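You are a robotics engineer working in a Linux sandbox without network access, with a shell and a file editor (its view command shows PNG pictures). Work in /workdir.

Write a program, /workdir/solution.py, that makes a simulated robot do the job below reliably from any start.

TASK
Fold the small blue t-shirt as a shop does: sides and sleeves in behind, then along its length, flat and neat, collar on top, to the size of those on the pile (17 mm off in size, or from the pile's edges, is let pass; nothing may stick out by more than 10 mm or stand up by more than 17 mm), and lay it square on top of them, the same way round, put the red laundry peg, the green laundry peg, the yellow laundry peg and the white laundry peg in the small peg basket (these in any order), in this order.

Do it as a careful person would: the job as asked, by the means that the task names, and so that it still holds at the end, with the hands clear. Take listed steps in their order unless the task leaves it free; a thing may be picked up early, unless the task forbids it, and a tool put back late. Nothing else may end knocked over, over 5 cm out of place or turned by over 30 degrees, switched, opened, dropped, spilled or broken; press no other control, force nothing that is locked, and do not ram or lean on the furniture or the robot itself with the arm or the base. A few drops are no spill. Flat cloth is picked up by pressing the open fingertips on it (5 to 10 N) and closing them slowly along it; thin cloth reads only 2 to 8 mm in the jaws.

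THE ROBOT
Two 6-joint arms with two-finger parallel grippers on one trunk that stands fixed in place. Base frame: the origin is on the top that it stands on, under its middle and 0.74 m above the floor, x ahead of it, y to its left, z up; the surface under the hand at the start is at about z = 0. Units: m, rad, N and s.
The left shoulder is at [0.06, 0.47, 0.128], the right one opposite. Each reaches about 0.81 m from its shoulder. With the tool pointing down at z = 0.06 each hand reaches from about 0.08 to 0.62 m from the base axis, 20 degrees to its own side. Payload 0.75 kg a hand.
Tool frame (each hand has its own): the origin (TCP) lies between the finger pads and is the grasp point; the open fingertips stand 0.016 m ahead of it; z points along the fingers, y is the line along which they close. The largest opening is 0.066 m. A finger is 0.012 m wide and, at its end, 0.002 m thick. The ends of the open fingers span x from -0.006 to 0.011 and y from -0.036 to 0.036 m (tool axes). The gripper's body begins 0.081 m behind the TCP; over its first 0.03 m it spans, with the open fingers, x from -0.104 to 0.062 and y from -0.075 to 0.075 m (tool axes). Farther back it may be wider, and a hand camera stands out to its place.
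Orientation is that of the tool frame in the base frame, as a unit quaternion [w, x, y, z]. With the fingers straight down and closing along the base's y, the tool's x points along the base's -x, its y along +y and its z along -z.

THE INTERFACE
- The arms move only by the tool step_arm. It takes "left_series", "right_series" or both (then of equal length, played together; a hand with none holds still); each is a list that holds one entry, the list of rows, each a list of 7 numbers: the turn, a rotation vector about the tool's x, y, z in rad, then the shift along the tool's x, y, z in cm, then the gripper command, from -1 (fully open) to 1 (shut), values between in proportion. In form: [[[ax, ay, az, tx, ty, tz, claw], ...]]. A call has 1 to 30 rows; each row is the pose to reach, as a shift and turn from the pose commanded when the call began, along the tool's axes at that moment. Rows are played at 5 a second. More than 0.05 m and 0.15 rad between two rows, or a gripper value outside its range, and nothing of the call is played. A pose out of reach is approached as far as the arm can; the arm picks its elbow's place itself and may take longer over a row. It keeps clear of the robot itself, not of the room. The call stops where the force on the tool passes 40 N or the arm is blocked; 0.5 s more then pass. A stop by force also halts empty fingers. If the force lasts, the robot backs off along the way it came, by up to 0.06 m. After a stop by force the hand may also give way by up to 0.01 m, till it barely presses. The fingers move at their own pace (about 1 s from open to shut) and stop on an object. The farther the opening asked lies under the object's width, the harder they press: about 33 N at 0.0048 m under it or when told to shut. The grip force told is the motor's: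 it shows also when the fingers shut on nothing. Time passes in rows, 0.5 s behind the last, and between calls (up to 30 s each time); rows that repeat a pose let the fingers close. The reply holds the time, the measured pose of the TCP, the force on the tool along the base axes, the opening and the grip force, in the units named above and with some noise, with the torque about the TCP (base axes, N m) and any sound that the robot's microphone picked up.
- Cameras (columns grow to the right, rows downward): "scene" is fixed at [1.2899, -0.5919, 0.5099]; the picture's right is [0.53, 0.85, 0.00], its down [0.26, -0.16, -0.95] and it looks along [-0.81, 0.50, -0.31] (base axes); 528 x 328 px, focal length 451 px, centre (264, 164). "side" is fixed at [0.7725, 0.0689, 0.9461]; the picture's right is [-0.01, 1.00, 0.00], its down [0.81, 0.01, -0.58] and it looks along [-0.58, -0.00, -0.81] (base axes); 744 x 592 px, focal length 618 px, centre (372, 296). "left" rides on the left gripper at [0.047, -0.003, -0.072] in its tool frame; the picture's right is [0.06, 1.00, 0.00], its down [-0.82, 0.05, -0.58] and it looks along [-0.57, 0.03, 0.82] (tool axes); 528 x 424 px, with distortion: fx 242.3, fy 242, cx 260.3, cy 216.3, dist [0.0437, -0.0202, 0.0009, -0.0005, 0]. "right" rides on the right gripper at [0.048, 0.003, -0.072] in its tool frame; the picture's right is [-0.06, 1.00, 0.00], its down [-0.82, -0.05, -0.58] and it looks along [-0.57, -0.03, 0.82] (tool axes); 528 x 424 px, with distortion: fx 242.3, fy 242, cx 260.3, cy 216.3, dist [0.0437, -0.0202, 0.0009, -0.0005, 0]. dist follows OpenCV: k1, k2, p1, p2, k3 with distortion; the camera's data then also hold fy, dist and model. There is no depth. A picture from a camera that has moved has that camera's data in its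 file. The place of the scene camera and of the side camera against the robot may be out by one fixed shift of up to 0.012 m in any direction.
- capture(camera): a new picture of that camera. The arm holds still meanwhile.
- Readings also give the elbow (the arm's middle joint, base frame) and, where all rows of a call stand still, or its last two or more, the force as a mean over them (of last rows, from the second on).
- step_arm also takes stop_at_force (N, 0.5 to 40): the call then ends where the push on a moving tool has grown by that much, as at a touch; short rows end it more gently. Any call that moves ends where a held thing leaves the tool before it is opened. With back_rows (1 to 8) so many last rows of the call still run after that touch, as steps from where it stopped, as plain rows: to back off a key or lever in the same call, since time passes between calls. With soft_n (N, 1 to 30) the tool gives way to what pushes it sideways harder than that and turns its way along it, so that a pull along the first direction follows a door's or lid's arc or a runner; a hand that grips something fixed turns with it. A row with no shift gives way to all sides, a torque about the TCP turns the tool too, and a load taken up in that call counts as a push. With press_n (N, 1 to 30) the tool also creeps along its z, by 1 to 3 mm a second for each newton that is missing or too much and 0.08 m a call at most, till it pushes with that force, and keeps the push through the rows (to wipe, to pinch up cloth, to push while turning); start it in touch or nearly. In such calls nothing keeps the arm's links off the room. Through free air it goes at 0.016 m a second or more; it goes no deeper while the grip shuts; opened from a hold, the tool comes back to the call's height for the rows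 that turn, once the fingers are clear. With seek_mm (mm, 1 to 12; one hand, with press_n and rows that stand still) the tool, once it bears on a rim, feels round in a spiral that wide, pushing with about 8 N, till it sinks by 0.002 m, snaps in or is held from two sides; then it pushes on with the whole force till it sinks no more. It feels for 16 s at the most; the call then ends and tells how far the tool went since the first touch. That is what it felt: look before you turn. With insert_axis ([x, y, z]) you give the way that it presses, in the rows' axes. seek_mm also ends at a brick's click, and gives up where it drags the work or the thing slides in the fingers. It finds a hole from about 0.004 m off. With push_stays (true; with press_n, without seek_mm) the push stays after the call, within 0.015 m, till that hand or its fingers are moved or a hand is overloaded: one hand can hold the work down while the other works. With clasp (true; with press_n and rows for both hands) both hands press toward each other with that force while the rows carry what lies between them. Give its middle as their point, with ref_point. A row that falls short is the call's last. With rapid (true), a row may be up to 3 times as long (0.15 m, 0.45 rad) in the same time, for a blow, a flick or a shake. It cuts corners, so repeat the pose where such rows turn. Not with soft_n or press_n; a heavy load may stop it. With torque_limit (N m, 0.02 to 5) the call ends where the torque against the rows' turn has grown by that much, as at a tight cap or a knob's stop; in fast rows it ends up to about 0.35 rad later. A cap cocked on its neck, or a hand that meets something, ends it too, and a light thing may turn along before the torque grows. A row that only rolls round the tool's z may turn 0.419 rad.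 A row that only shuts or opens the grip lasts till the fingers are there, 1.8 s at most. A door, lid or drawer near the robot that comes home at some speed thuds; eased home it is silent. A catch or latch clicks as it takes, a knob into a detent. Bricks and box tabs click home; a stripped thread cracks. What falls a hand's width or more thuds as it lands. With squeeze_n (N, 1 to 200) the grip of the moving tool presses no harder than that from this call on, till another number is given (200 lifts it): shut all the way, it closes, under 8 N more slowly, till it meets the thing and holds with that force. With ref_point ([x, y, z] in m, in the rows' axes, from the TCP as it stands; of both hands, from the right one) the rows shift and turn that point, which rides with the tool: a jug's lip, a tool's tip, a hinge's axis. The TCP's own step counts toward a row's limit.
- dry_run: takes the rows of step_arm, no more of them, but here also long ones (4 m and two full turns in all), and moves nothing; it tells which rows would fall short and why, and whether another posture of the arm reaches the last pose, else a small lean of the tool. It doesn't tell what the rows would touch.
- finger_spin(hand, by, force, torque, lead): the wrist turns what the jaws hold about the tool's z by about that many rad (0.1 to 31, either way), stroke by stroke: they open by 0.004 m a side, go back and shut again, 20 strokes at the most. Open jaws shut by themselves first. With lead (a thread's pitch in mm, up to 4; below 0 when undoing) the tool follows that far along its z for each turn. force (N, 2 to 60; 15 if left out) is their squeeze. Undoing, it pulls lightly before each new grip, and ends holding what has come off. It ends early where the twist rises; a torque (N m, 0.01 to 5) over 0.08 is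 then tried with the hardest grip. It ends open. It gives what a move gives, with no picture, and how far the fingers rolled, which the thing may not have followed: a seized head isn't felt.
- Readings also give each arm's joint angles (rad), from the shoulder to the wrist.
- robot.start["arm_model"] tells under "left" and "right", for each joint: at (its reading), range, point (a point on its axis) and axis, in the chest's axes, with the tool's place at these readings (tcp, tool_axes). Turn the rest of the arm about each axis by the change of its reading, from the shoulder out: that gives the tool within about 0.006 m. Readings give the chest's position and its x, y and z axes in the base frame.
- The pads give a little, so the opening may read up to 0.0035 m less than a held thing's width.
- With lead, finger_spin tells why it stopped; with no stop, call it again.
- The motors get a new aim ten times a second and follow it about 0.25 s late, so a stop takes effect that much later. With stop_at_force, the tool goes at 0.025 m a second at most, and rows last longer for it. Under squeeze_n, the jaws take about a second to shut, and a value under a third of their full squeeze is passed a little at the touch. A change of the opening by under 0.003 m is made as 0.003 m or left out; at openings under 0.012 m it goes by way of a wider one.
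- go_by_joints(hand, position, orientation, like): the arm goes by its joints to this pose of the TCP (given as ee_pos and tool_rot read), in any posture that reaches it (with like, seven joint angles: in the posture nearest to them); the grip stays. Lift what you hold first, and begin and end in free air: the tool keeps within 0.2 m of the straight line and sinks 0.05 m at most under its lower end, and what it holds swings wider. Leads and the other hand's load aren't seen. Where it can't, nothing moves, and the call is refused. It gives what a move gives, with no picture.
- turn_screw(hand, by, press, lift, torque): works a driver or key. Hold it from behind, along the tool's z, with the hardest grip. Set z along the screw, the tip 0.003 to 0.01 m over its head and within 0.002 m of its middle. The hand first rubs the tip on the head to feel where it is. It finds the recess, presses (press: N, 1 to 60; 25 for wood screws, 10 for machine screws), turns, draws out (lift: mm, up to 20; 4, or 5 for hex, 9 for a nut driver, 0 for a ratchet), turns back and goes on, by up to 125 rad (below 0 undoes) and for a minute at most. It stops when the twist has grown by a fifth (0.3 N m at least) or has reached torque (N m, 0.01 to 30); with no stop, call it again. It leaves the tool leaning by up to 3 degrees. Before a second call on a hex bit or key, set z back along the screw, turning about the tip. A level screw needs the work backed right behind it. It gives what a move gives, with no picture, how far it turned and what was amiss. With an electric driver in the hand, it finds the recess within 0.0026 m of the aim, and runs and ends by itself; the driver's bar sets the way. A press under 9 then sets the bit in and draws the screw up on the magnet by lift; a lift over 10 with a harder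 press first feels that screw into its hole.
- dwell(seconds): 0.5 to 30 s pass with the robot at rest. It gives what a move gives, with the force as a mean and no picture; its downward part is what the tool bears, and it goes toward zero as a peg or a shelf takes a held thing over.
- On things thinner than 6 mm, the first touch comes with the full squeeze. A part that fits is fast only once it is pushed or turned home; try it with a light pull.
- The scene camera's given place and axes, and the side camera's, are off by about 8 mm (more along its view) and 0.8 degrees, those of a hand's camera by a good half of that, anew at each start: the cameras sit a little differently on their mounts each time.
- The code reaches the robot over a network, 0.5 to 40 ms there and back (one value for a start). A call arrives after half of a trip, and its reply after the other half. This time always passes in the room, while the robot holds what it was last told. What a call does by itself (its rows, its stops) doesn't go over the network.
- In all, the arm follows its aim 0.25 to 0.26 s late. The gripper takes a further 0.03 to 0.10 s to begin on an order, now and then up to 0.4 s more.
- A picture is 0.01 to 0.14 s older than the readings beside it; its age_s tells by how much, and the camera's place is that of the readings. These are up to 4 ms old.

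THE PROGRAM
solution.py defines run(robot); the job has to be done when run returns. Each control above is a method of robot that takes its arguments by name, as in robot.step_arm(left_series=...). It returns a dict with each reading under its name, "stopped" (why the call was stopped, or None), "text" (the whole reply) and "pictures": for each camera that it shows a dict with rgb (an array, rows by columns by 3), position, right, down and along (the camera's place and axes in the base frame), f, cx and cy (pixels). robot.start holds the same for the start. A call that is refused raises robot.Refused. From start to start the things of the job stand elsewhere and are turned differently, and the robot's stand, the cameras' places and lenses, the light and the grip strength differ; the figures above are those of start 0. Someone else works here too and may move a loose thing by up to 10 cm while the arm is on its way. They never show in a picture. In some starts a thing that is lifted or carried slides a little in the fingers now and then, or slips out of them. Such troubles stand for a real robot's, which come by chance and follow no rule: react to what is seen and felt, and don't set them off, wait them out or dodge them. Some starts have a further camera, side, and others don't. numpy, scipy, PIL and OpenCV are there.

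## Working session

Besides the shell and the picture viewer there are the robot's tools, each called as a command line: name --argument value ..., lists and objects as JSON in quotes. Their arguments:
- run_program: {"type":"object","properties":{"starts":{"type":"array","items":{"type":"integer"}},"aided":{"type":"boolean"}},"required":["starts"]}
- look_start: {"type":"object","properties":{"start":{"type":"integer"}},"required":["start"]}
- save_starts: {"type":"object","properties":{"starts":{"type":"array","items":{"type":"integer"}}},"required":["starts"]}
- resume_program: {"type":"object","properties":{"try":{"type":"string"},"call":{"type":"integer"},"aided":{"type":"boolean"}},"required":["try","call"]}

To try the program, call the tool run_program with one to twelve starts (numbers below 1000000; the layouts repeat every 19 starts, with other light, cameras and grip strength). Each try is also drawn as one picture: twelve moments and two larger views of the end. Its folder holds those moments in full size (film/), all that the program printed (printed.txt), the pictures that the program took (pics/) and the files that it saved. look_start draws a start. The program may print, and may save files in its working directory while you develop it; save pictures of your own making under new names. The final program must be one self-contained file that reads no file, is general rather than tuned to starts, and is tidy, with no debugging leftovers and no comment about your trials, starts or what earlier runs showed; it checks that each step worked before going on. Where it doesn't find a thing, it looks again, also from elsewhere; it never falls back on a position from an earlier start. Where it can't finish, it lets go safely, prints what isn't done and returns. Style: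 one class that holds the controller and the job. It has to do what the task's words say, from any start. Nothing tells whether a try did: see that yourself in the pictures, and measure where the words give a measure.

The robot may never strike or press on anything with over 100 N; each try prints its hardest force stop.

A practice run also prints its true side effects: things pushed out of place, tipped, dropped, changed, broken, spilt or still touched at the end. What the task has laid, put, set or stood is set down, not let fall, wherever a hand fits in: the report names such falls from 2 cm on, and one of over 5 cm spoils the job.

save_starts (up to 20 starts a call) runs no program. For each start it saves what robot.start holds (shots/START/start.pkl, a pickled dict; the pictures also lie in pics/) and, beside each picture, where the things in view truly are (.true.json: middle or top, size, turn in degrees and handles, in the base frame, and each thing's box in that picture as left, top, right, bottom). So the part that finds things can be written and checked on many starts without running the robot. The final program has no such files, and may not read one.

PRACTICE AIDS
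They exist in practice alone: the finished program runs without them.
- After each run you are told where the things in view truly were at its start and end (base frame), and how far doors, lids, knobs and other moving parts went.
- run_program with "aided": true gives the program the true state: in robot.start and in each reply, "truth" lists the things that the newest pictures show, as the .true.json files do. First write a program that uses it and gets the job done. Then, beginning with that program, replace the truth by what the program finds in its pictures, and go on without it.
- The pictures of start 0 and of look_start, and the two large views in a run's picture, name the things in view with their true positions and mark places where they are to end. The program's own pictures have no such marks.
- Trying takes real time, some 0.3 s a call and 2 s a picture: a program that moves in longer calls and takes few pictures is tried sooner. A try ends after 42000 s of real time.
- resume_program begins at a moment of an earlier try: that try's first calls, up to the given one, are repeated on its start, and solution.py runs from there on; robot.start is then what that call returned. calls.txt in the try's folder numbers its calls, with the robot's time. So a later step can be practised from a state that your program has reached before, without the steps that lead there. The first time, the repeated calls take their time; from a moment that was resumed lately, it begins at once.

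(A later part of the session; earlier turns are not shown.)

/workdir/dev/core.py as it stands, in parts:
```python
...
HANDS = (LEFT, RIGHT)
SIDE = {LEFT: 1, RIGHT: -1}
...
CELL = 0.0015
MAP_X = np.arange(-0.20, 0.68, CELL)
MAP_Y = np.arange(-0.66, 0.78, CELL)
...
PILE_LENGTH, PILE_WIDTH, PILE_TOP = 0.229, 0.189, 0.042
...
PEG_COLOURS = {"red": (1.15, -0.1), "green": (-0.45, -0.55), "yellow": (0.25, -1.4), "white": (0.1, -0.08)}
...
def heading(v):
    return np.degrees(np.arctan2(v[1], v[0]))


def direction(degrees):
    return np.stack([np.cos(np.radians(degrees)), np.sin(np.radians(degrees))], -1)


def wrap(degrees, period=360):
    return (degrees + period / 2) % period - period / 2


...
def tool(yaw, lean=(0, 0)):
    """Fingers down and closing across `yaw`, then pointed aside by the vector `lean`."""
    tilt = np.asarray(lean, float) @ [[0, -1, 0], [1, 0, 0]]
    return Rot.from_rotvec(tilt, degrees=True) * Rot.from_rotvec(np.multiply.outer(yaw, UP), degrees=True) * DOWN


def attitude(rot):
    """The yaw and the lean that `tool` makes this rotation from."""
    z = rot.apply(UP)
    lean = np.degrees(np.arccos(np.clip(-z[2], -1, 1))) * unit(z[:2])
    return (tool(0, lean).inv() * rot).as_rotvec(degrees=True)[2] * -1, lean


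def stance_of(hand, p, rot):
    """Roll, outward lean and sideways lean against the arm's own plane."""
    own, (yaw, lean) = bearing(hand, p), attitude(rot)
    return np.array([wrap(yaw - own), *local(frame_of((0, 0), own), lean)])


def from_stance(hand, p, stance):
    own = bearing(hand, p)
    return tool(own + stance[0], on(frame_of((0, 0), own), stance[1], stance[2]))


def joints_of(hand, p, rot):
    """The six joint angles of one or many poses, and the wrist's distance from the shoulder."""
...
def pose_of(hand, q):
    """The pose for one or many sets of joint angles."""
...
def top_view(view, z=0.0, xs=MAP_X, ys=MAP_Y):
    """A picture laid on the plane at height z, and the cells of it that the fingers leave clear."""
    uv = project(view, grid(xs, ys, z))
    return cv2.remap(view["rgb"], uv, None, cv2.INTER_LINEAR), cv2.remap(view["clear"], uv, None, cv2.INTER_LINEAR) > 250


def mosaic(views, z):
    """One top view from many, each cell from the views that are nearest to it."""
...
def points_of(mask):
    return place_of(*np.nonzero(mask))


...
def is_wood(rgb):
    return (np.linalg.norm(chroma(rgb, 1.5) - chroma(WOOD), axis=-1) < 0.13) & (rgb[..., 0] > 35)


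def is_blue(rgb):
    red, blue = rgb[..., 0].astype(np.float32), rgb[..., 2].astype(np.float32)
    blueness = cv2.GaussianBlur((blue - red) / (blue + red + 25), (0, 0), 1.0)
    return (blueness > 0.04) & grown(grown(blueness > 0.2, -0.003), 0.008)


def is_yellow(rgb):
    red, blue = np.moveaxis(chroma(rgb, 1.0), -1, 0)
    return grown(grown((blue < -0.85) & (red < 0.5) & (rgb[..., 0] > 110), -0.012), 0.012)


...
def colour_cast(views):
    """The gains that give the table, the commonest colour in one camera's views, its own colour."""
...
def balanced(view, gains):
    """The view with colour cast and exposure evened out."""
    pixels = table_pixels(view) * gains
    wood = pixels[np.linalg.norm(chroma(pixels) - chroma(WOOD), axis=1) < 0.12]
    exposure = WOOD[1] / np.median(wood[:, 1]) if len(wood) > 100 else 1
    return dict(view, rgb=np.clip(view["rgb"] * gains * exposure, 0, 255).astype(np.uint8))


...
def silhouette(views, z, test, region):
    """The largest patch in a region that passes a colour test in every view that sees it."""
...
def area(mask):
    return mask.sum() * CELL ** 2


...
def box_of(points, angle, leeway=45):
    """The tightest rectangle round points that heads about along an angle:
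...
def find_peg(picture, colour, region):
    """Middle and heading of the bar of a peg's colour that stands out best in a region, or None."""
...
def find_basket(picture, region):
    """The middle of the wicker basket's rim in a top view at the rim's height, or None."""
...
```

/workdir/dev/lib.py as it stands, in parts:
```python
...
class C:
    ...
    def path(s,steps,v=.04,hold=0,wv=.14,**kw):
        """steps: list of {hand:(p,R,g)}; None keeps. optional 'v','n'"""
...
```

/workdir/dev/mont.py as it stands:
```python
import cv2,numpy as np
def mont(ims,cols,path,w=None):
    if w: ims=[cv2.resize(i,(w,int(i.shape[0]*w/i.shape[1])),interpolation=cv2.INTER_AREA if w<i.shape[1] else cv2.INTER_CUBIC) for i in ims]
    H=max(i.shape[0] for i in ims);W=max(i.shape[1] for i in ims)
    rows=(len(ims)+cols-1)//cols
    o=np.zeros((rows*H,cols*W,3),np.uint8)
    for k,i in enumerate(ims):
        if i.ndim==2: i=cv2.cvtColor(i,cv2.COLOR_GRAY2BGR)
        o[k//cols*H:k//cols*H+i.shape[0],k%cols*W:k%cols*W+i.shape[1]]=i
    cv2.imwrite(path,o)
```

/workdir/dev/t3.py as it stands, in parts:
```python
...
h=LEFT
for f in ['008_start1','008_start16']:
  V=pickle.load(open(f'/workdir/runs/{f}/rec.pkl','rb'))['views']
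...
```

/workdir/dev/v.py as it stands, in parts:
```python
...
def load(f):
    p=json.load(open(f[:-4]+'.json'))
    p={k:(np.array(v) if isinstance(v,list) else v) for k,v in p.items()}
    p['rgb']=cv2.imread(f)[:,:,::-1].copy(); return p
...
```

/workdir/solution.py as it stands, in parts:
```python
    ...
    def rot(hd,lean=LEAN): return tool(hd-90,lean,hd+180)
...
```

```bash
cd /workdir; for r in 009 010 017 018 019 020; do echo "=== $r"; cat runs/${r}_start30/solution.py; done
```

```text
=== 009
import sys; sys.path.insert(0,'/workdir/dev')
from devx import *
def over(c,tag):
    c.travel({h:(c.aim[h][0]+[0,0,max(0,.12-c.aim[h][0][2])],) for h in HANDS})
    c.travel({h:c.viewpoint(h,*OVERLOOK) for h in HANDS})
    V=[c.look(h) for h in HANDS]; c.keep(c.top_view(V,.003)[0],tag); c.snap('side',tag=tag); c.dump()
def pinch(c,G,w,depth,lean=0,z=0.):
    P={h:level_pose(h,at(xy,z),cl,lean) for h,(xy,cl) in G.items()}
    c.follow({h:(p+.07*UP,r,w) for h,(p,r) in P.items()},{**{h:(p+.015*UP,) for h,(p,r) in P.items()},'speed':.025},hold=1)
    c.note_miss(P)
    c.follow({**{h:(p-depth*UP,) for h,(p,r) in P.items()},'speed':.01},trimmed=True)
    c.follow({**{h:(None,None,0.) for h in P},'rows':5,'ramp':True},trimmed=True,hold=1)
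    return P
def run(robot):
    c=make(Controller)(robot); c.load_cal('008_start30'); print(c.reading['text'])
    w,depth=[(.03,.008),(.04,.008)][c.runno%2]
    over(c,'a')
    A,B,C,D=c.oc()[:,:2]
    if A[1]<B[1]: A,B=B,A
    u=unit(A-B); n=np.array([u[1],-u[0]])
    P=pinch(c,{L:(A-.015*u+w/2*n,heading(n)),R_:(B+.015*u+w/2*n,heading(n))},w,depth)
    c.snap('side',L,R_,tag='p')
    half=np.linalg.norm(A-B)/2-.015
    def both(x,z,lean=0): return {h:easy_pose(h,[x,half*SIDE[h],z],-90*SIDE[h],lean) for h in HANDS}
    c.follow(both(.22,.1)); c.snap('side',L,R_,tag='l')
    if min(c.width(h) for h in HANDS)<.001: c.dump(); return
    c.follow(both(.42,.36,25),both(.58,.36,30),both(.60,.08,20)); c.snap('side','scene',tag='h')
    c.follow(both(.5,.04),both(.13,.025),both(.095,.008)); c.snap('side',tag='d')
    c.follow({h:(None,None,.03) for h in HANDS},hold=1)
    over(c,'b')
=== 010
import sys; sys.path.insert(0,'/workdir/dev')
from devx import *
def over(c,tag):
    c.travel({h:(c.aim[h][0]+[0,0,max(0,.12-c.aim[h][0][2])],) for h in HANDS})
    c.travel({h:c.viewpoint(h,*OVERLOOK) for h in HANDS})
    V=[c.look(h) for h in HANDS]; c.keep(c.top_view(V,.003)[0],tag); c.snap('side',tag=tag); c.dump()
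def pinch(c,G,w,depth,lean=0,z=0.):
    P={h:level_pose(h,at(xy,z),cl,lean) for h,(xy,cl) in G.items()}
    c.follow({h:(p+.07*UP,r,w) for h,(p,r) in P.items()},{**{h:(p+.015*UP,) for h,(p,r) in P.items()},'speed':.025},hold=1)
    c.note_miss(P)
    c.follow({**{h:(p-depth*UP,) for h,(p,r) in P.items()},'speed':.01},trimmed=True)
    c.follow({**{h:(None,None,0.) for h in P},'rows':5,'ramp':True},trimmed=True,hold=1)
    return P
def run(robot):
    c=make(Controller)(robot); c.load_cal('008_start30'); print(c.reading['text'])
    w,depth=[(.03,.008),(.04,.008)][c.runno%2]
    over(c,'a')
    A,B,C,D=c.oc()[:,:2]
    if A[1]<B[1]: A,B=B,A
    u=unit(A-B); n=np.array([u[1],-u[0]])
    P=pinch(c,{L:(A-.015*u+w/2*n,heading(n)),R_:(B+.015*u+w/2*n,heading(n))},w,depth)
    c.snap('side',L,R_,tag='p')
    half=np.linalg.norm(A-B)/2-.015
    def both(x,z,lean=0): return {h:easy_pose(h,[x,half*SIDE[h],z],-90*SIDE[h],lean) for h in HANDS}
    c.follow(both(.22,.1)); c.snap('side',L,R_,tag='l')
    if min(c.width(h) for h in HANDS)<.001: c.dump(); return
    c.follow(both(.42,.36,25),both(.58,.36,30),both(.60,.08,20)); c.snap('side','scene',tag='h')
    c.follow(both(.5,.04),both(.13,.025),both(.095,.008)); c.snap('side',tag='d')
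    c.follow({h:(None,None,.03) for h in HANDS},hold=1)
    over(c,'b')
=== 017
import sys; sys.path.insert(0,'/workdir/dev')
from ex import *
def run(robot):
    c=make(Controller)(robot); c.load_cal('008_start30'); c.sag={h:SAG for h in HANDS}
    c.travel({h:c.viewpoint(h,.3,.3,.25,0,0) for h in HANDS})
    b=np.array([.161,-.273]); u=direction(20); r=tool(110,20,200); g=at(b+.078*u,.028); to=np.array([-.06,-.21])
    c.travel({R_:(g+.1*UP+at(.03*u,0),r,.045)}); go(c,{R_:(g,)},{R_:(None,None,0.)},hold=1)
    g2=g+at(to-b,0); go(c,{R_:(g+.02*UP,)},{R_:(at(b+.078*u+[-.06,.05],.048),r)},{R_:(g2+.02*UP,r)},{R_:(g2,)},{R_:(None,None,.045)},{R_:(g2+.12*UP+at(.03*u,0),)}); c.snap('side',tag='bk'); print(c.T['small peg basket'])
    a,b=np.array([.092,-.0945]),np.array([.465,-.0945])
    if not pinch(c,{R_:(at(a,0),tool(0,10,180)),L:level_pose(L,at(b,0),45)},tag='p1'): return c.dump()
    half=np.linalg.norm(a-b)/2+.002; y0=-.005
    st=[{h:pose_y(h,at([x,y]+SIDE[h]*half*direction(ang),z),ang-45*(h==L)) for h in HANDS} for x,y,z,ang in[(.28,-.05,.12,5),(.31,0,.28,35),(.36,y0,.36,65),(.42,y0,.36,90),(.57,y0,.33,90),(.59,y0,.10,90)]]
    go(c,*st); c.snap('side',tag='h1')
    def ln(x,z,lean=0): return {h:pose_y(h,[x,y0+SIDE[h]*half,z],90-45*(h==L),(lean,0)) for h in HANDS}
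    go(c,ln(.5,.04,20),ln(.17,.025,30),ln(.125,.006,38)); c.snap('side',tag='l1')
    release(c,HANDS,180); over(c,'f1')
    A,B,C,D,n=frame(c); hem=A if A[0]>B[0] else B; tip=C if C[0]>D[0] else D
    P=mask_of(c,c.views[-2:],.006); x1=np.median([P[abs(P[:,1]-y)<.002,0].min() for y in(-.15,-.1,0,.1)]); xf=x1+.184; print('x1',x1,hem,tip)
    G={R_:hem+[-.013,.014],L:tip+[-.016,-.012]}
    if not pinch(c,{h:fit(h,at(G[h],0),0) for h in HANDS},tag='p2'): return c.dump()
    rad={h:G[h][0]-xf for h in HANDS}
    def arc(a,lean,k=.85,dz=0,sh=0): 
        a=np.radians(a); return {h:fit(h,[xf+rad[h]*np.cos(a)+sh,G[h][1],.008+dz+k*rad[h]*np.sin(a)],0,lean,0) for h in HANDS}
    go(c,arc(30,0,sh=-.005),arc(60,5,sh=-.005),arc(90,12),arc(120,22),arc(150,32,dz=.004,sh=.005),arc(180,38,dz=.008,sh=.008),speed=.03,trimmed=True); c.snap('side',tag='l2')
    release(c,HANDS,180); over(c,'f2')
=== 018
import sys; sys.path.insert(0,'/workdir/dev')
from ex import *
def run(robot):
    c=make(Controller)(robot); c.load_cal('008_start30'); c.sag={h:SAG for h in HANDS}
    over(c,'s0'); o,u,v,ln=strip_frame(c)
    G={L:o+.398*u-.02*v,R_:o+.02*u}; yaw={L:heading(u)-180,R_:heading(u)}
    if not pinch(c,{h:(at(G[h],0),tool(yaw[h])) for h in HANDS},w=.024,tag='p1'): return c.dump()
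    mid=o+.218*u; goal=np.array([.285,0.]); st=[]
    for f in np.linspace(0,1,10)[1:]:
        a=-f*heading(u); Rm=Rot.from_euler('z',a,degrees=True); m=mid+(goal-mid)*min(1,1.6*f)+[.015*np.sin(np.pi*f),0]
        st.append({h:pose_y(h,at(m,.010)+Rm.apply(at(G[h]-mid,0))*.975,yaw[h]+a,(-22*f*(h==R_),0)) for h in HANDS})
    go(c,*st,speed=.03,trimmed=True); c.snap('side',tag='r1')
    go(c,{h:(c.aim[h][0]+at((.007*(1 if h==L else -1),0),-.004),None,.022) for h in HANDS},{**{h:(c.aim[h][0]+at((.01,0),.07),) for h in HANDS},'speed':.025},trimmed=True)
    c.travel({R_:(np.array([.2,-.15,.15]),)})
    over(c,'s1'); strip_frame(c)
=== 019
import sys; sys.path.insert(0,'/workdir/dev')
from ex import *
def run(robot):
    c=make(Controller)(robot); c.load_cal('008_start30'); c.sag={h:SAG for h in HANDS}
    over(c,'s0'); o,u,v,ln=strip_frame(c); hd=heading(u)
    def P(h,s,z,lean,t=.070): 
        r=Rot.from_rotvec(-lean*at(v,0),degrees=True)*tool(hd-90*SIDE[h],28,hd-90*SIDE[h])
        p=at(o+s*u+SIDE[h]*t*v,z)
        if not within_reach(h,p,r,.58): print('NOFIT',h,p,joints_of(h,p,r))
        return p,r
    c.travel({h:(P(h,.33,.2,0)[0]+[0,.06*SIDE[h],0],P(h,.33,.2,0)[1]) for h in HANDS})
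    if not pinch(c,{h:P(h,.392,0,0) for h in HANDS},w=.036,tag='p1'): return c.dump()
    def S(*a): return {h:P(h,*a) for h in HANDS}
    go(c,S(.435,.035,5),speed=.025,trimmed=True); c.snap('side',tag='m0')
    go(c,S(.41,.08,15),S(.35,.12,25),S(.25,.13,35),speed=.03,trimmed=True); c.snap('side',tag='m1')
    go(c,S(.14,.10,38),S(.08,.06,38),S(.045,.028,38),speed=.03,trimmed=True); c.snap('side','scene',tag='m2')
    go(c,{h:(c.aim[h][0]+.002*UP,None,.022) for h in HANDS},{**{h:(c.aim[h][0]+at(-.022*u+.012*SIDE[h]*v,.022),) for h in HANDS},'rows':2},{h:(c.aim[h][0]+at(-.022*u+.05*SIDE[h]*v,.09),) for h in HANDS},trimmed=True)
    c.travel({h:c.viewpoint(h,.22,.22,.22,0,0) for h in HANDS})
    over(c,'s1'); c.snap('scene',tag='s1'); c.dump(); strip_frame(c,.02); print(c.shirt())
=== 020
import sys; sys.path.insert(0,'/workdir/dev')
from ex import *
def run(robot):
    c=make(Controller)(robot); c.load_cal('008_start30'); c.sag={h:SAG for h in HANDS}
    c.travel({R_:c.viewpoint(R_,.3,.33,.3,0,0)})
    e=np.array([.19,.093]); hd=90; LEAN=30; D=.032
    def rot(hd,lean=LEAN): return tool(hd-90,lean,hd+180)
    def jaw(w,z0): # upper tip stays over the point D inside the edge, lower tip on the table
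        return at(e+direction(hd)*(-D+w/2*np.cos(np.radians(LEAN))),z0+w/2*np.sin(np.radians(LEAN)))
    w=.062
    c.travel({L:(jaw(w,.1),rot(hd),w)}); go(c,{L:(jaw(w,.025),)},hold=1,speed=.025); c.note_miss([L]); f0=c.reading['left_ft_force'][2]
    go(c,{L:(jaw(w,0),)},speed=.015,trimmed=True); z0=-np.clip((5-(c.reading['left_ft_force'][2]-f0))/2500,-.002,.003); c.snap('side',L,tag='g0')
    go(c,{L:(jaw(.012,z0),None,.012),'rows':7,'ramp':True},{L:(jaw(.008,z0+.001),None,0.)},{L:(jaw(.008,.02),),'rows':2},trimmed=True); c.snap('side',L,tag='g1')
    if c.width(L)<.002: return c.dump()
    pc=np.array([.306,.459]); ph=108; d=direction(ph); end=pc+d*(.0945-D)
    def W(xy,z,h,lean=LEAN): return {L:(at(xy,z),rot(h,lean))}
    go(c,W(e+[.04,.01],.03,70,35),W([.31,.14],.03,60,35),W(end-.34*d+[-.01,.0],.03,85,35),W(end-.28*d,.05,ph,40),W(end-.2*d,.10,ph,40),speed=.025); c.snap('side',tag='t1')
    go(c,W(end-.12*d,.10,ph,40),speed=.02); c.snap('side',tag='t2')
    go(c,W(end-.06*d,.085,ph,40),W(end,.055,ph,42),speed=.02); c.snap('side',tag='t3')
    go(c,{L:(None,None,.024)},W(end+.05*d,.06,ph,42),W(end+.07*d,.13,ph,42),speed=.02)
    pileview(c,'e',pc)
```

```bash
cd /workdir; cat runs/008_start30/solution.py; echo ======; cat runs/006_start30/solution.py; echo =====; cat runs/007_start30/solution.py; cat shots/0/*side*.true.json 2>/dev/null | head -c 3000; ls shots | head -30; ls shots/0
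```

```text
import sys; sys.path.insert(0,'/workdir/dev')
from devx import *
def run(robot):
    c=make(Controller)(robot)
    t=time.process_time(); V=c.calibrate(); print(time.process_time()-t,c.errors)
    c.snap('side','scene'); c.keep(c.top_view(V)[0],'cal'); c.dump()
======
import sys; sys.path.insert(0,'/workdir/dev')
from lib import *
def run(robot):
    quiet()
    c=C(robot); c.snap('side','scene'); k=c.start//19
    c.move(left=auto(L,[.3,.35,.25])); clear_pegs(c)
    oc=OC(c); cen=np.array(c.shirt()['centre']); th=ang(oc[3]-cen)+49.4
    g=oc[3,:2]+Rot.from_euler('z',th,degrees=True).apply([.003,-.006,0])[:2]
    kw=[dict(press=0),dict(press=5),dict(press=3,ramp=3),dict(press=5,w=.03)][k%4]
    pinch(c,{L:(g,th-30)},**kw)
    c.path([{L:([g[0],g[1],.2],)},{L:auto(L,[.33,.0,.56],tilt=80)},{L:auto(L,[.35,-.08,.5],tilt=80),'n':5}],hold=1)
    c.snap('side',tag='hang')
    c.path([{L:auto(L,[.35,0.02,.36],tilt=50)},{L:auto(L,[.35,.33,.1],tilt=0)}])
    c.snap('side',tag='laid')
    oc=OC(c); g=oc[2,:2]+unit(oc[3,:2]-oc[2,:2])*.015
    pinch(c,{R_:(g,90)},**kw)
    c.snap('side')
    sp=.215
    c.path([{L:auto(L,[.33,.26,.25],tilt=30),R_:auto(R_,[.33,-.12,.25],tilt=30)},{L:auto(L,[.3,sp,.48],tilt=70),R_:auto(R_,[.3,-sp,.48],tilt=70)}],hold=3)
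    c.snap('side','scene',tag='spread')
    c.path([{L:auto(L,[.16,sp,.42],tilt=55),R_:auto(R_,[.16,-sp,.42],tilt=55)},{L:auto(L,[.22,sp,.25],tilt=30),R_:auto(R_,[.22,-sp,.25],tilt=30)},{L:auto(L,[.48,sp,.04],tilt=10),R_:auto(R_,[.48,-sp,.04],tilt=10)}])
    c.grip(left=claw(.04),right=claw(.04))
    c.path([{L:([.48,sp,.15],),R_:([.48,-sp,.15],)}])
    overview(c); c.dump()
=====
import sys; sys.path.insert(0,'/workdir/dev')
from lib import *
def run(robot):
    quiet()
    c=C(robot); c.snap('side'); oc=OC(c)
    u=unit(oc[0,:2]-oc[1,:2]); n=np.array([u[1],-u[0]])
    c.move(left=auto(L,[.22,.2,.25]))
    pinch(c,{L:(oc[0,:2]-u*.012+n*.008,ang(u)),R_:(oc[1,:2]+u*.012+n*.008,ang(u))},w=.036)
    c.snap('side',tag='pinch')
    sp=.147
    def both(x,z,t=0,**k): return {L:auto(L,[x,sp+.02,z],yaw=-90,tilt=t),R_:auto(R_,[x,-sp+.02,z],yaw=90,tilt=t),**k}
    c.path([both(.25,.2),both(.36,.47,60),both(.48,.47,70,v=.02)],hold=2)
    c.snap('side','scene',tag='hang')
    c.path([both(.48,.42,60,v=.02),both(.40,.28,35),both(.27,.12,0),both(.1,.03,0,v=.03)])
    c.grip(left=claw(.036),right=claw(.036))
    c.path([both(.1,.15)])
    overview(c,'end'); c.dump()
0
1
10
11
12
13
14
15
16
17
18
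19
2
3
4
5
6
7
8
9
pics
start.pkl
```

```bash
cd /workdir/dev; cat parts/a_geo.py parts/b_vis.py > core.py; cat > t6.py <<'E'
import numpy as np, core as N, core_old as O
from scipy.spatial.transform import Rotation as Rot
rng=np.random.default_rng(0); e=[0]*6
for i in range(300):
    h=N.HANDS[i%2]; yaw=rng.uniform(-180,180); l=rng.uniform(0,60); t=rng.uniform(-180,180); p=np.array([rng.uniform(.15,.5),rng.uniform(-.1,.3)*N.SIDE[h],rng.uniform(0,.3)])
    a,b=N.tool(yaw,l*N.direction(t)),O.tool(yaw,l,t)
    e[0]=max(e[0],(a.inv()*b).magnitude())
    y2,l2=N.attitude(a); e[1]=max(e[1],abs(N.wrap(y2-yaw)),np.abs(l2-l*N.direction(t)).max())
    e[2]=max(e[2],np.abs(N.stance_of(h,p,a)-O.stance_of(h,p,b)).max())
    e[3]=max(e[3],(N.from_stance(h,p,N.stance_of(h,p,a)).inv()*a).magnitude())
    q,s=N.joints_of(h,p,a); qo,so=O.joints_of(h,p,b)
    if qo[4]>0: e[4]=max(e[4],np.abs(q-qo).max())
    if s<.6: P,R=N.pose_of(h,q); e[5]=max(e[5],np.abs(P-p).max(),(R.inv()*a).magnitude())
print(e)
E
python t6.py; python -c "
import json,glob
f=sorted(glob.glob('/workdir/pics/*side*.true.json'))[:1] or glob.glob('/workdir/shots/pics/*true.json')[:1]
print(f); print(open(f[0]).read()[:3000] if f else '')"; ls /workdir/pics | head
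```

```text
[1.50111226593252e-16, np.float64(9.389156119254949e-13), np.float64(1.1368683772161603e-13), 2.2067923437913658e-14, np.float64(2.55351295663786e-15), 8.914791032611995e-16]
[]
```

View /workdir/start0/pics/000_side.png

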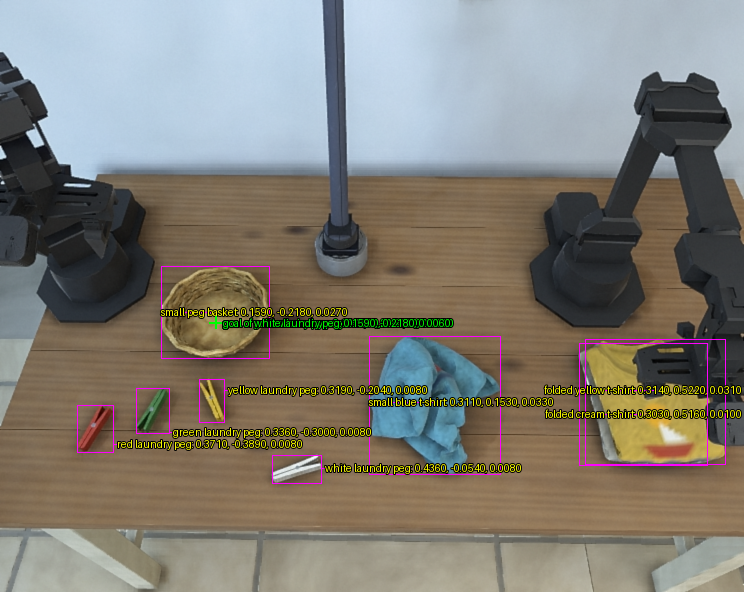

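```bash
cd /workdir/dev; python - <<'E'
import pickle
for r in ['006_start11','006_start30','007_start30','009_start30','017_start30','018_start30','019_start30','020_start30']:
    d=pickle.load(open(f'/workdir/runs/{r}/rec.pkl','rb'))
    rec=d['rec'] if isinstance(d,dict) else d
    print(r,[(x['tag'],x['cam']) for x in rec], len(d['views']) if isinstance(d,dict) and 'views' in d else None)
E
cat v.py | head -30
```

```text
006_start11 [('', 'side'), ('', 'scene'), ('hang', 'side'), ('laid', 'side'), ('', 'side'), ('spread', 'side'), ('spread', 'scene'), ('', 'left'), ('', 'side')] None
006_start30 [('', 'side'), ('', 'scene'), ('hang', 'side'), ('laid', 'side'), ('', 'side'), ('spread', 'side'), ('spread', 'scene'), ('', 'left'), ('', 'side')] None
007_start30 [('', 'side'), ('pinch', 'side'), ('hang', 'side'), ('hang', 'scene'), ('end', 'left'), ('end', 'side')] None
009_start30 [('a', 'img'), ('a', 'side'), ('p', 'side'), ('p', 'left'), ('p', 'right'), ('l', 'side'), ('l', 'left'), ('l', 'right'), ('h', 'side'), ('h', 'scene'), ('d', 'side'), ('b', 'img'), ('b', 'side')] 4
017_start30 [('bk', 'side'), ('p1', 'right'), ('p1', 'left'), ('h1', 'side'), ('l1', 'side'), ('f1', 'img'), ('f1', 'side'), ('p2', 'left'), ('p2', 'right'), ('l2', 'side'), ('f2', 'img'), ('f2', 'side')] 4
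018_start30 [('s0', 'img'), ('s0', 'side'), ('p1', 'left'), ('p1', 'right'), ('r1', 'side'), ('s1', 'img'), ('s1', 'side')] 4
019_start30 [('s0', 'img'), ('s0', 'side'), ('p1', 'left'), ('p1', 'right'), ('m0', 'side'), ('m1', 'side'), ('m2', 'side'), ('m2', 'scene'), ('s1', 'img'), ('s1', 'side'), ('s1', 'scene')] 4
020_start30 [('g0', 'side'), ('g0', 'left'), ('g1', 'side'), ('g1', 'left'), ('t1', 'side'), ('t2', 'side'), ('t3', 'side'), ('e', 'img'), ('eraw', 'img'), ('e', 'side'), ('e', 'scene')] 1
import sys,glob,json,os;sys.path.insert(0,'/workdir/dev')
from mont import *
from lib import topview,project
def load(f):
    p=json.load(open(f[:-4]+'.json'))
    p={k:(np.array(v) if isinstance(v,list) else v) for k,v in p.items()}
    p['rgb']=cv2.imread(f)[:,:,::-1].copy(); return p
def blue(rgb):
    h=cv2.cvtColor(rgb,cv2.COLOR_RGB2HSV); return (h[...,0]>88)&(h[...,0]<108)&(h[...,1]>75)&(h[...,2]>40)
def crop(rgb,size=400,pad=25):
    n,l,s,c=cv2.connectedComponentsWithStats(blue(rgb).astype(np.uint8))
    if n<2: return cv2.resize(rgb,(size,size))
    x,y,w,h,_=s[1+np.argmax(s[1:,4])]; r=max(w,h)/2+pad; k=size/(2*r)
    return cv2.warpAffine(rgb,np.array([[k,0,size/2-k*(x+w/2)],[0,k,size/2-k*(y+h/2)]]),(size,size),flags=cv2.INTER_CUBIC)
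if __name__=='__main__':
    # v.py mode cols size globs...   mode: c crop, f full, t top view
    mode,cols,size=sys.argv[1],int(sys.argv[2]),int(sys.argv[3]); ims=[]
    for g in sys.argv[4:]:
        for f in sorted(glob.glob('/workdir/runs/'+g+'.png'),key=lambda f:[int(x) if x.isdigit() else x for x in __import__('re').split(r'(\d+)',f)]):
            if mode=='f': i=cv2.imread(f)[:,:,::-1]; i=cv2.resize(i,(size,i.shape[0]*size//i.shape[1]),interpolation=cv2.INTER_AREA if size<i.shape[1] else cv2.INTER_CUBIC)
            elif mode=='c': i=crop(cv2.imread(f)[:,:,::-1].copy(),size)
            else:
                res=.9/size; i=topview(load(f),0.005,res,-.05,.6,-.35,.55)
                for x in np.arange(0,.6,.1):
                    for y in np.arange(-.3,.55,.1): cv2.circle(i,(int((y+.35)/res),int((x+.05)/res)),2 if abs(y)>.01 else 3,(255,255,255),-1)
            i=i[:,:,::-1].copy(); cv2.putText(i,f[14:-4].replace('start','').replace('/pics',''),(3,14),0,.45,(0,0,255),1); ims.append(i)
    mont(ims,cols,'/workdir/dev/a.png')
```

```bash
cd /workdir/dev; python w.py 300 '006*' hang:side:f,laid:side:f,spread:side:f,:side:f 4
```

```text
(no output)
```

View /workdir/dev/a.png

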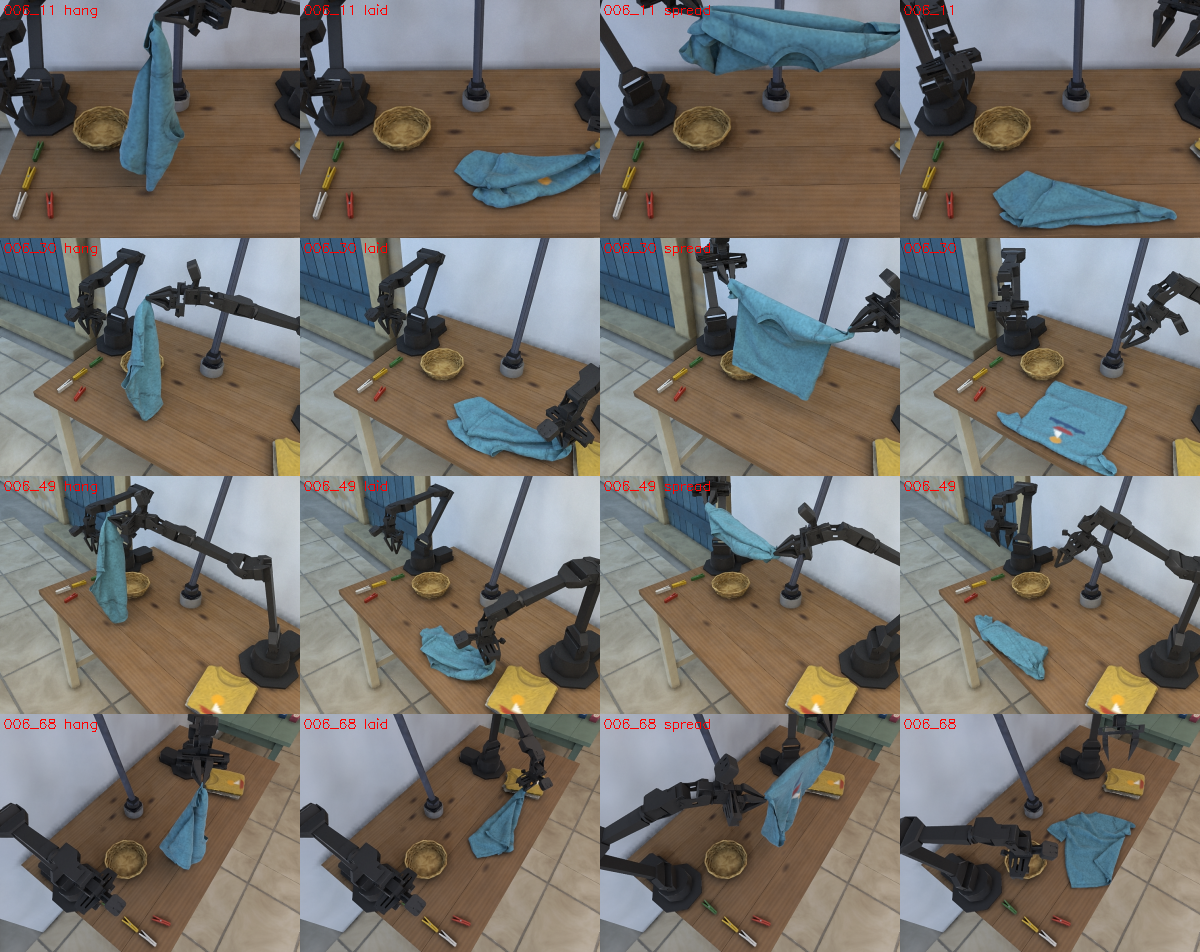

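```bash
cd /workdir/dev; python - <<'E'
import pickle,numpy as np
np.set_printoptions(precision=3,suppress=True,linewidth=200)
for r in ['006_start11','006_start30','006_start49','006_start68']:
    d=pickle.load(open(f'/workdir/runs/{r}/rec.pkl','rb'))
    rec=d['rec'] if isinstance(d,dict) else d
    for x in rec:
        if x['cam']=='side' or (x['cam']=='scene' and x['tag']=='spread'):
            t=x['truth']['small blue t-shirt']; print(r[4:],x['tag'].ljust(6),np.round(np.array(t['own_corners'])*1000).astype(int).tolist(),t['neck'])
print(t)
E
python w.py 420 '006_start68,006_start30' hang:side:z.3,spread:side:f,:side:z.3 3
```

```text
start11        [[253, 145, 2], [279, 166, 1], [284, 281, 1], [278, 123, 1]] [0.231, 0.176, 0.03]
start11 hang   [[296, -146, 172], [324, -121, 15], [399, -97, 23], [348, -92, 493]] [0.348, -0.044, 0.26]
start11 laid   [[294, 48, 14], [323, -83, 2], [404, -28, 1], [344, 334, 96]] [0.33, 0.156, 0.002]
start11        [[301, 45, 13], [343, -81, 2], [403, -29, 1], [343, 336, 94]] [0.33, 0.157, 0.002]
start11 spread [[271, -107, 373], [317, -247, 407], [310, -225, 449], [309, 207, 460]] [0.327, -0.005, 0.376]
start11 spread [[271, -107, 373], [317, -247, 407], [310, -225, 449], [309, 207, 460]] [0.327, -0.005, 0.376]
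start11        [[367, -99, 25], [401, -263, 2], [455, -221, 1], [480, 210, 24]] [0.401, 0.002, 0.002]
start30        [[253, 145, 2], [279, 166, 1], [284, 281, 1], [278, 123, 1]] [0.231, 0.176, 0.03]
start30 hang   [[328, -200, 163], [334, -125, 2], [406, -88, 9], [351, -99, 476]] [0.44, -0.093, 0.249]
start30 laid   [[284, 41, 23], [314, -96, 2], [411, -56, 2], [344, 331, 90]] [0.376, 0.16, 0.002]
start30        [[286, 41, 22], [316, -96, 2], [404, -53, 3], [343, 332, 88]] [0.376, 0.162, 0.002]
start30 spread [[303, 113, 140], [316, -185, 177], [294, -203, 451], [312, 203, 452]] [0.32, -0.011, 0.386]
start30 spread [[302, 113, 140], [313, -185, 177], [294, -203, 451], [312, 203, 452]] [0.32, -0.011, 0.386]
start30        [[170, 147, 2], [206, -166, 4], [477, -230, 14], [464, 228, 22]] [0.416, 0.003, 0.002]
start49        [[253, 145, 2], [279, 166, 1], [284, 281, 1], [278, 123, 1]] [0.231, 0.176, 0.03]
start49 hang   [[347, -121, 453], [300, -151, 190], [382, -89, 20], [354, -97, 476]] [0.438, -0.084, 0.264]
start49 laid   [[338, 318, 80], [370, 68, 37], [377, -23, 3], [345, 336, 92]] [0.444, 0.206, 0.003]
start49        [[337, 320, 78], [367, 70, 38], [365, -26, 6], [343, 338, 90]] [0.444, 0.205, 0.004]
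start49 spread [[298, 180, 460], [264, -95, 474], [280, -205, 451], [312, 207, 451]] [0.347, -0.013, 0.415]
start49 spread [[298, 180, 460], [264, -95, 474], [280, -205, 451], [312, 207, 451]] [0.346, -0.013, 0.415]
start49        [[463, 174, 36], [439, -85, 32], [479, -229, 1], [456, 213, 8]] [0.481, -0.007, 0.002]
start68        [[253, 145, 2], [279, 166, 1], [284, 281, 1], [278, 123, 1]] [0.231, 0.176, 0.03]
start68 hang   [[305, -164, 154], [335, -114, 2], [409, -91, 10], [358, -109, 479]] [0.379, -0.061, 0.238]
start68 laid   [[295, 33, 26], [337, -100, 2], [413, -20, 4], [348, 333, 80]] [0.348, 0.146, 0.002]
start68        [[304, 28, 26], [347, -98, 2], [413, -19, 1], [347, 335, 78]] [0.348, 0.147, 0.002]
start68 spread [[255, -134, 411], [376, -213, 320], [316, -58, 94], [319, 192, 451]] [0.303, 0.135, 0.221]
start68 spread [[255, -134, 411], [376, -211, 320], [316, -58, 94], [319, 192, 452]] [0.303, 0.135, 0.22]
start68        [[406, -76, 17], [394, -231, 2], [133, -45, 4], [475, 213, 6]] [0.243, 0.149, 0.002]
{'name': 'small blue t-shirt', 'centre': [0.359, 0.016, 0.007], 'corners': [[0.486, 0.205, 0.016], [0.392, 0.22, 0.002], [0.132, -0.06, 0.011], [0.392, -0.238, 0.009]], 'top_z': 0.028, 'own_corners': [[0.406, -0.076, 0.017], [0.394, -0.231, 0.002], [0.133, -0.045, 0.004], [0.475, 0.213, 0.006]], 'lies_open': 0.74, 'neck': [0.243, 0.149, 0.002]}
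```

View /workdir/dev/a.png

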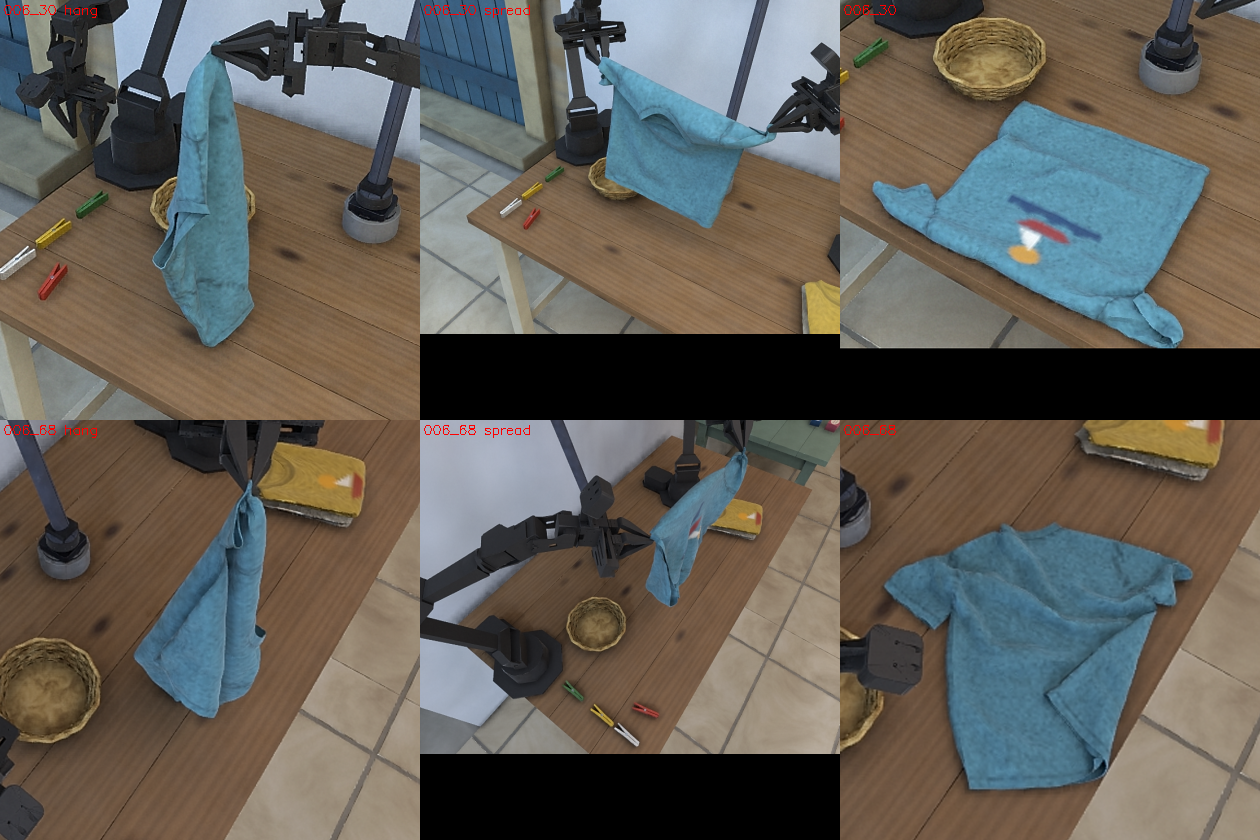

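```bash
cd /workdir/dev; cat mont.py; cat > off.py <<'E'
import sys,pickle,time; sys.path.insert(0,'/workdir/dev')
from core import *
from mont import mont
np.set_printoptions(precision=3,suppress=True,linewidth=200)
def placed(view,errors):
    e=errors[view['hand']]; p,rot=pose_of(view['hand'],view['joints']+e[:6])
    return dict(view,position=p+rot.apply(view['lens']+e[6:9]),axes=(rot*Rot.from_rotvec(e[9:])).as_matrix()@view['mount'])
def load_old(run,cal=None):
    d=pickle.load(open(f'/workdir/runs/{run}/rec.pkl','rb')); c=pickle.load(open(f'/workdir/runs/{cal or run}/rec.pkl','rb'))
    def prep(V): return [dict(placed(v,d['errors']),clear=d['clear'][v['hand']]) for v in V]
    C=prep(c['views']); g={h:colour_cast([v for v in C if v['hand']==h]) for h in HANDS}
    return [balanced(v,g[v['hand']]) for v in prep(d['views'])],d
def cell(xy): return tuple(np.round(((np.asarray(xy)[:2]-(MAP_X[0],MAP_Y[0]))/CELL)[::-1]).astype(int).tolist())
def outline_on(img,mask,col=(255,0,255)):
    cv2.drawContours(img,cv2.findContours(mask.astype(np.uint8),cv2.RETR_EXTERNAL,cv2.CHAIN_APPROX_NONE)[0],-1,col,1)
E
cat > t7.py <<'E'
from off import *
ims=[]
for s in (1,8,16,17,18,30):
    t0=time.time(); V,d=load_old(f'008_start{s}'); T=d['views'][-1]['truth']; T.update(d['rec'][-1]['truth'])
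    t1=time.time(); low=mosaic(V,.008); t2=time.time()
    everywhere=np.ones(low.shape[:2],bool); img=low.copy()
    out=[]
    for c in PEG_COLOURS:
        reg=(MAP_X[:,None]>.1)&(MAP_X[:,None]<.5)&(MAP_Y>-.56)&(MAP_Y<.15)
        r=find_peg(low,c,reg); t=T[f'{c} laundry peg']
        out.append(None if r is None else (np.round((r[0]-t['centre'][:2])*1000).tolist(),round(float(wrap(r[1]-t.get('turn',t.get('turn_deg',0)),180)))))
        if r: cv2.line(img,cell(r[0]-.04*direction(r[1])),cell(r[0]+.04*direction(r[1])),(0,0,0),1)
    t3=time.time(); b=find_basket(mosaic(V,.05),everywhere); t4=time.time()
    pm=silhouette(V[-2:],PILE_TOP,is_yellow,everywhere&(MAP_Y>.1)); fr,size=box_of(points_of(pm),0); ty=T['folded yellow t-shirt']
    sm=silhouette(V[-2:],.01,is_blue,everywhere&(MAP_X[:,None]<.52)&(MAP_X[:,None]>0)); outline_on(img,sm); outline_on(img,pm); outline_on(img,is_wood(low),(255,255,255))
    for k in T['small blue t-shirt']['own_corners']: cv2.circle(img,cell(k),3,(255,0,0),-1)
    print(s,out,'basket',None if b is None else np.round((b-T['small peg basket']['centre'][:2])*1000),'pile',np.round((fr[2]-ty['centre'][:2])*1000),heading(fr[0]),size,'area',area(sm),np.round([t1-t0,t2-t1,t3-t2,t4-t3,time.time()-t4],1))
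    ims.append(cv2.resize(img,None,fx=.7,fy=.7,interpolation=cv2.INTER_AREA)[:,:,::-1].copy())
print(t,ty)
mont(ims,2,'a.png')
E
python t7.py
```

```text
import cv2,numpy as np
def mont(ims,cols,path,w=None):
    if w: ims=[cv2.resize(i,(w,int(i.shape[0]*w/i.shape[1])),interpolation=cv2.INTER_AREA if w<i.shape[1] else cv2.INTER_CUBIC) for i in ims]
    H=max(i.shape[0] for i in ims);W=max(i.shape[1] for i in ims)
    rows=(len(ims)+cols-1)//cols
    o=np.zeros((rows*H,cols*W,3),np.uint8)
    for k,i in enumerate(ims):
        if i.ndim==2: i=cv2.cvtColor(i,cv2.COLOR_GRAY2BGR)
        o[k//cols*H:k//cols*H+i.shape[0],k%cols*W:k%cols*W+i.shape[1]]=i
    cv2.imwrite(path,o)
1 [([2.0, 4.0], 80), ([7.0, 3.0], 8), ([1.0, 4.0], 1), ([7.0, 4.0], -86)] basket [14.  9.] pile [ 26. -23.] 32.0 [0.064 0.049] area 0.00699975 [0.3 1.2 0.9 1.2 0.3]
8 [([2.0, 3.0], -18), ([5.0, 3.0], -24), ([1.0, 2.0], 86), ([7.0, 2.0], 82)] basket [16. -1.] pile [ 30. -40.] 34.5 [0.085 0.08 ] area 0.00387675 [0.3 1.  0.9 1.1 0.2]
16 [([-11.0, -4.0], 52), ([-4.0, -1.0], -86), ([-8.0, -1.0], -70), ([-1.0, -3.0], -37)] basket [ 3. -7.] pile [ 30. -27.] -11.500000000000002 [0.036 0.045] area 0.003393 [0.3 0.9 0.8 0.9 0.2]Traceback (most recent call last):
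  File "/workdir/dev/t7.py", line 14, in <module>
    pm=silhouette(V[-2:],PILE_TOP,is_yellow,everywhere&(MAP_Y>.1)); fr,size=box_of(points_of(pm),0); ty=T['folded yellow t-shirt']
                                                                            ~~~~~~^^^^^^^^^^^^^^^^^
  File "/workdir/dev/core.py", line 482, in box_of
    angle = min(angle + np.arange(-leeway, leeway + 0.1, 0.5), key=lambda turn: np.prod(np.diff(limits(turn), axis=0)))
  File "/workdir/dev/core.py", line 482, in <lambda>
    angle = min(angle + np.arange(-leeway, leeway + 0.1, 0.5), key=lambda turn: np.prod(np.diff(limits(turn), axis=0)))
                                                                                                ~~~~~~^^^^^^
  File "/workdir/dev/core.py", line 480, in limits
    return np.percentile(local(frame_of((0, 0), turn), points[::3]), [1, 99], axis=0)
           ~~~~~~~~~~~~~^^^^^^^^^^^^^^^^^^^^^^^^^^^^^^^^^^^^^^^^^^^^^^^^^^^^^^^^^^^^^
    return _quantile_unchecked(
        a, q, axis, out, overwrite_input, method, keepdims, weights)
    return _ureduce(a,
                    func=_quantile_ureduce_func,
    ...<5 lines>...
                    overwrite_input=overwrite_input,
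                    method=method)
    r = func(a, **kwargs)
    result = _quantile(arr,
                       quantiles=q,
    ...<2 lines>...
                       out=out,
                       weights=wgt)
    slices_having_nans = np.isnan(arr[-1, ...])
                                  ~~~^^^^^^^^^
IndexError: index -1 is out of bounds for axis 0 with size 0
```

View /workdir/dev/a.png

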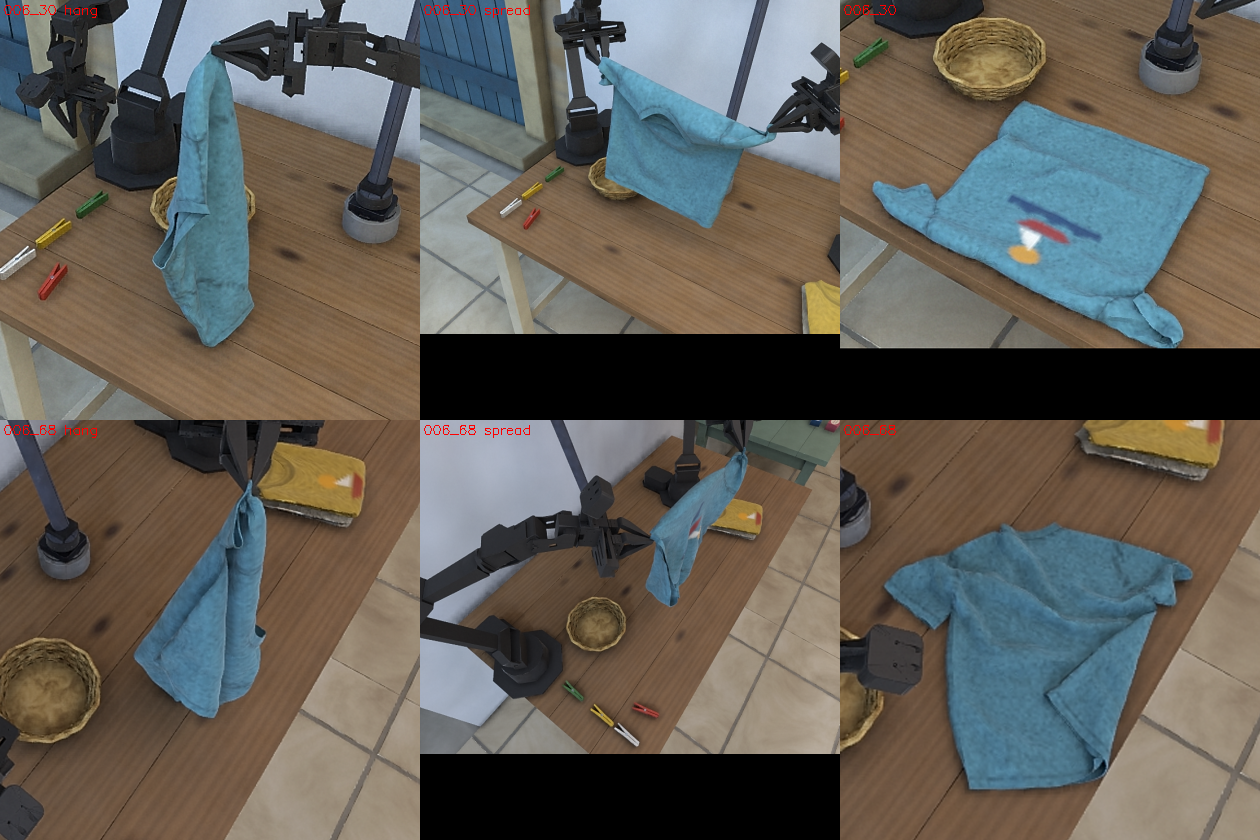

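```bash
cd /workdir/dev; python - <<'E'
import re
s=open('off.py').read()
s=s.replace("def prep(V): return [dict(placed(v,d['errors'])","def prep(V): return [dict(placed(dict(v,lens=v['lens']-(v['lens'][2]>-.08)*FINGERTIP*UP),d['errors'])")
open('off.py','w').write(s)
from off import *
V,d=load_old('008_start1'); print(d['views'][0]['lens'])
ims=[]
for v in V[-2:]:
    p,seen=top_view(v,.01); i=p.copy(); i[~seen]//=3; outline_on(i,is_blue(p)); outline_on(i,is_yellow(p),(0,255,0)); ims.append(cv2.resize(i,None,fx=.6,fy=.6,interpolation=cv2.INTER_AREA)[:,:,::-1].copy())
for v in V[-2:]: ims.append(v['rgb'][:,:,::-1].copy())
mont(ims,2,'a.png')
E
```

```text
[ 0.048 -0.003 -0.071]
```

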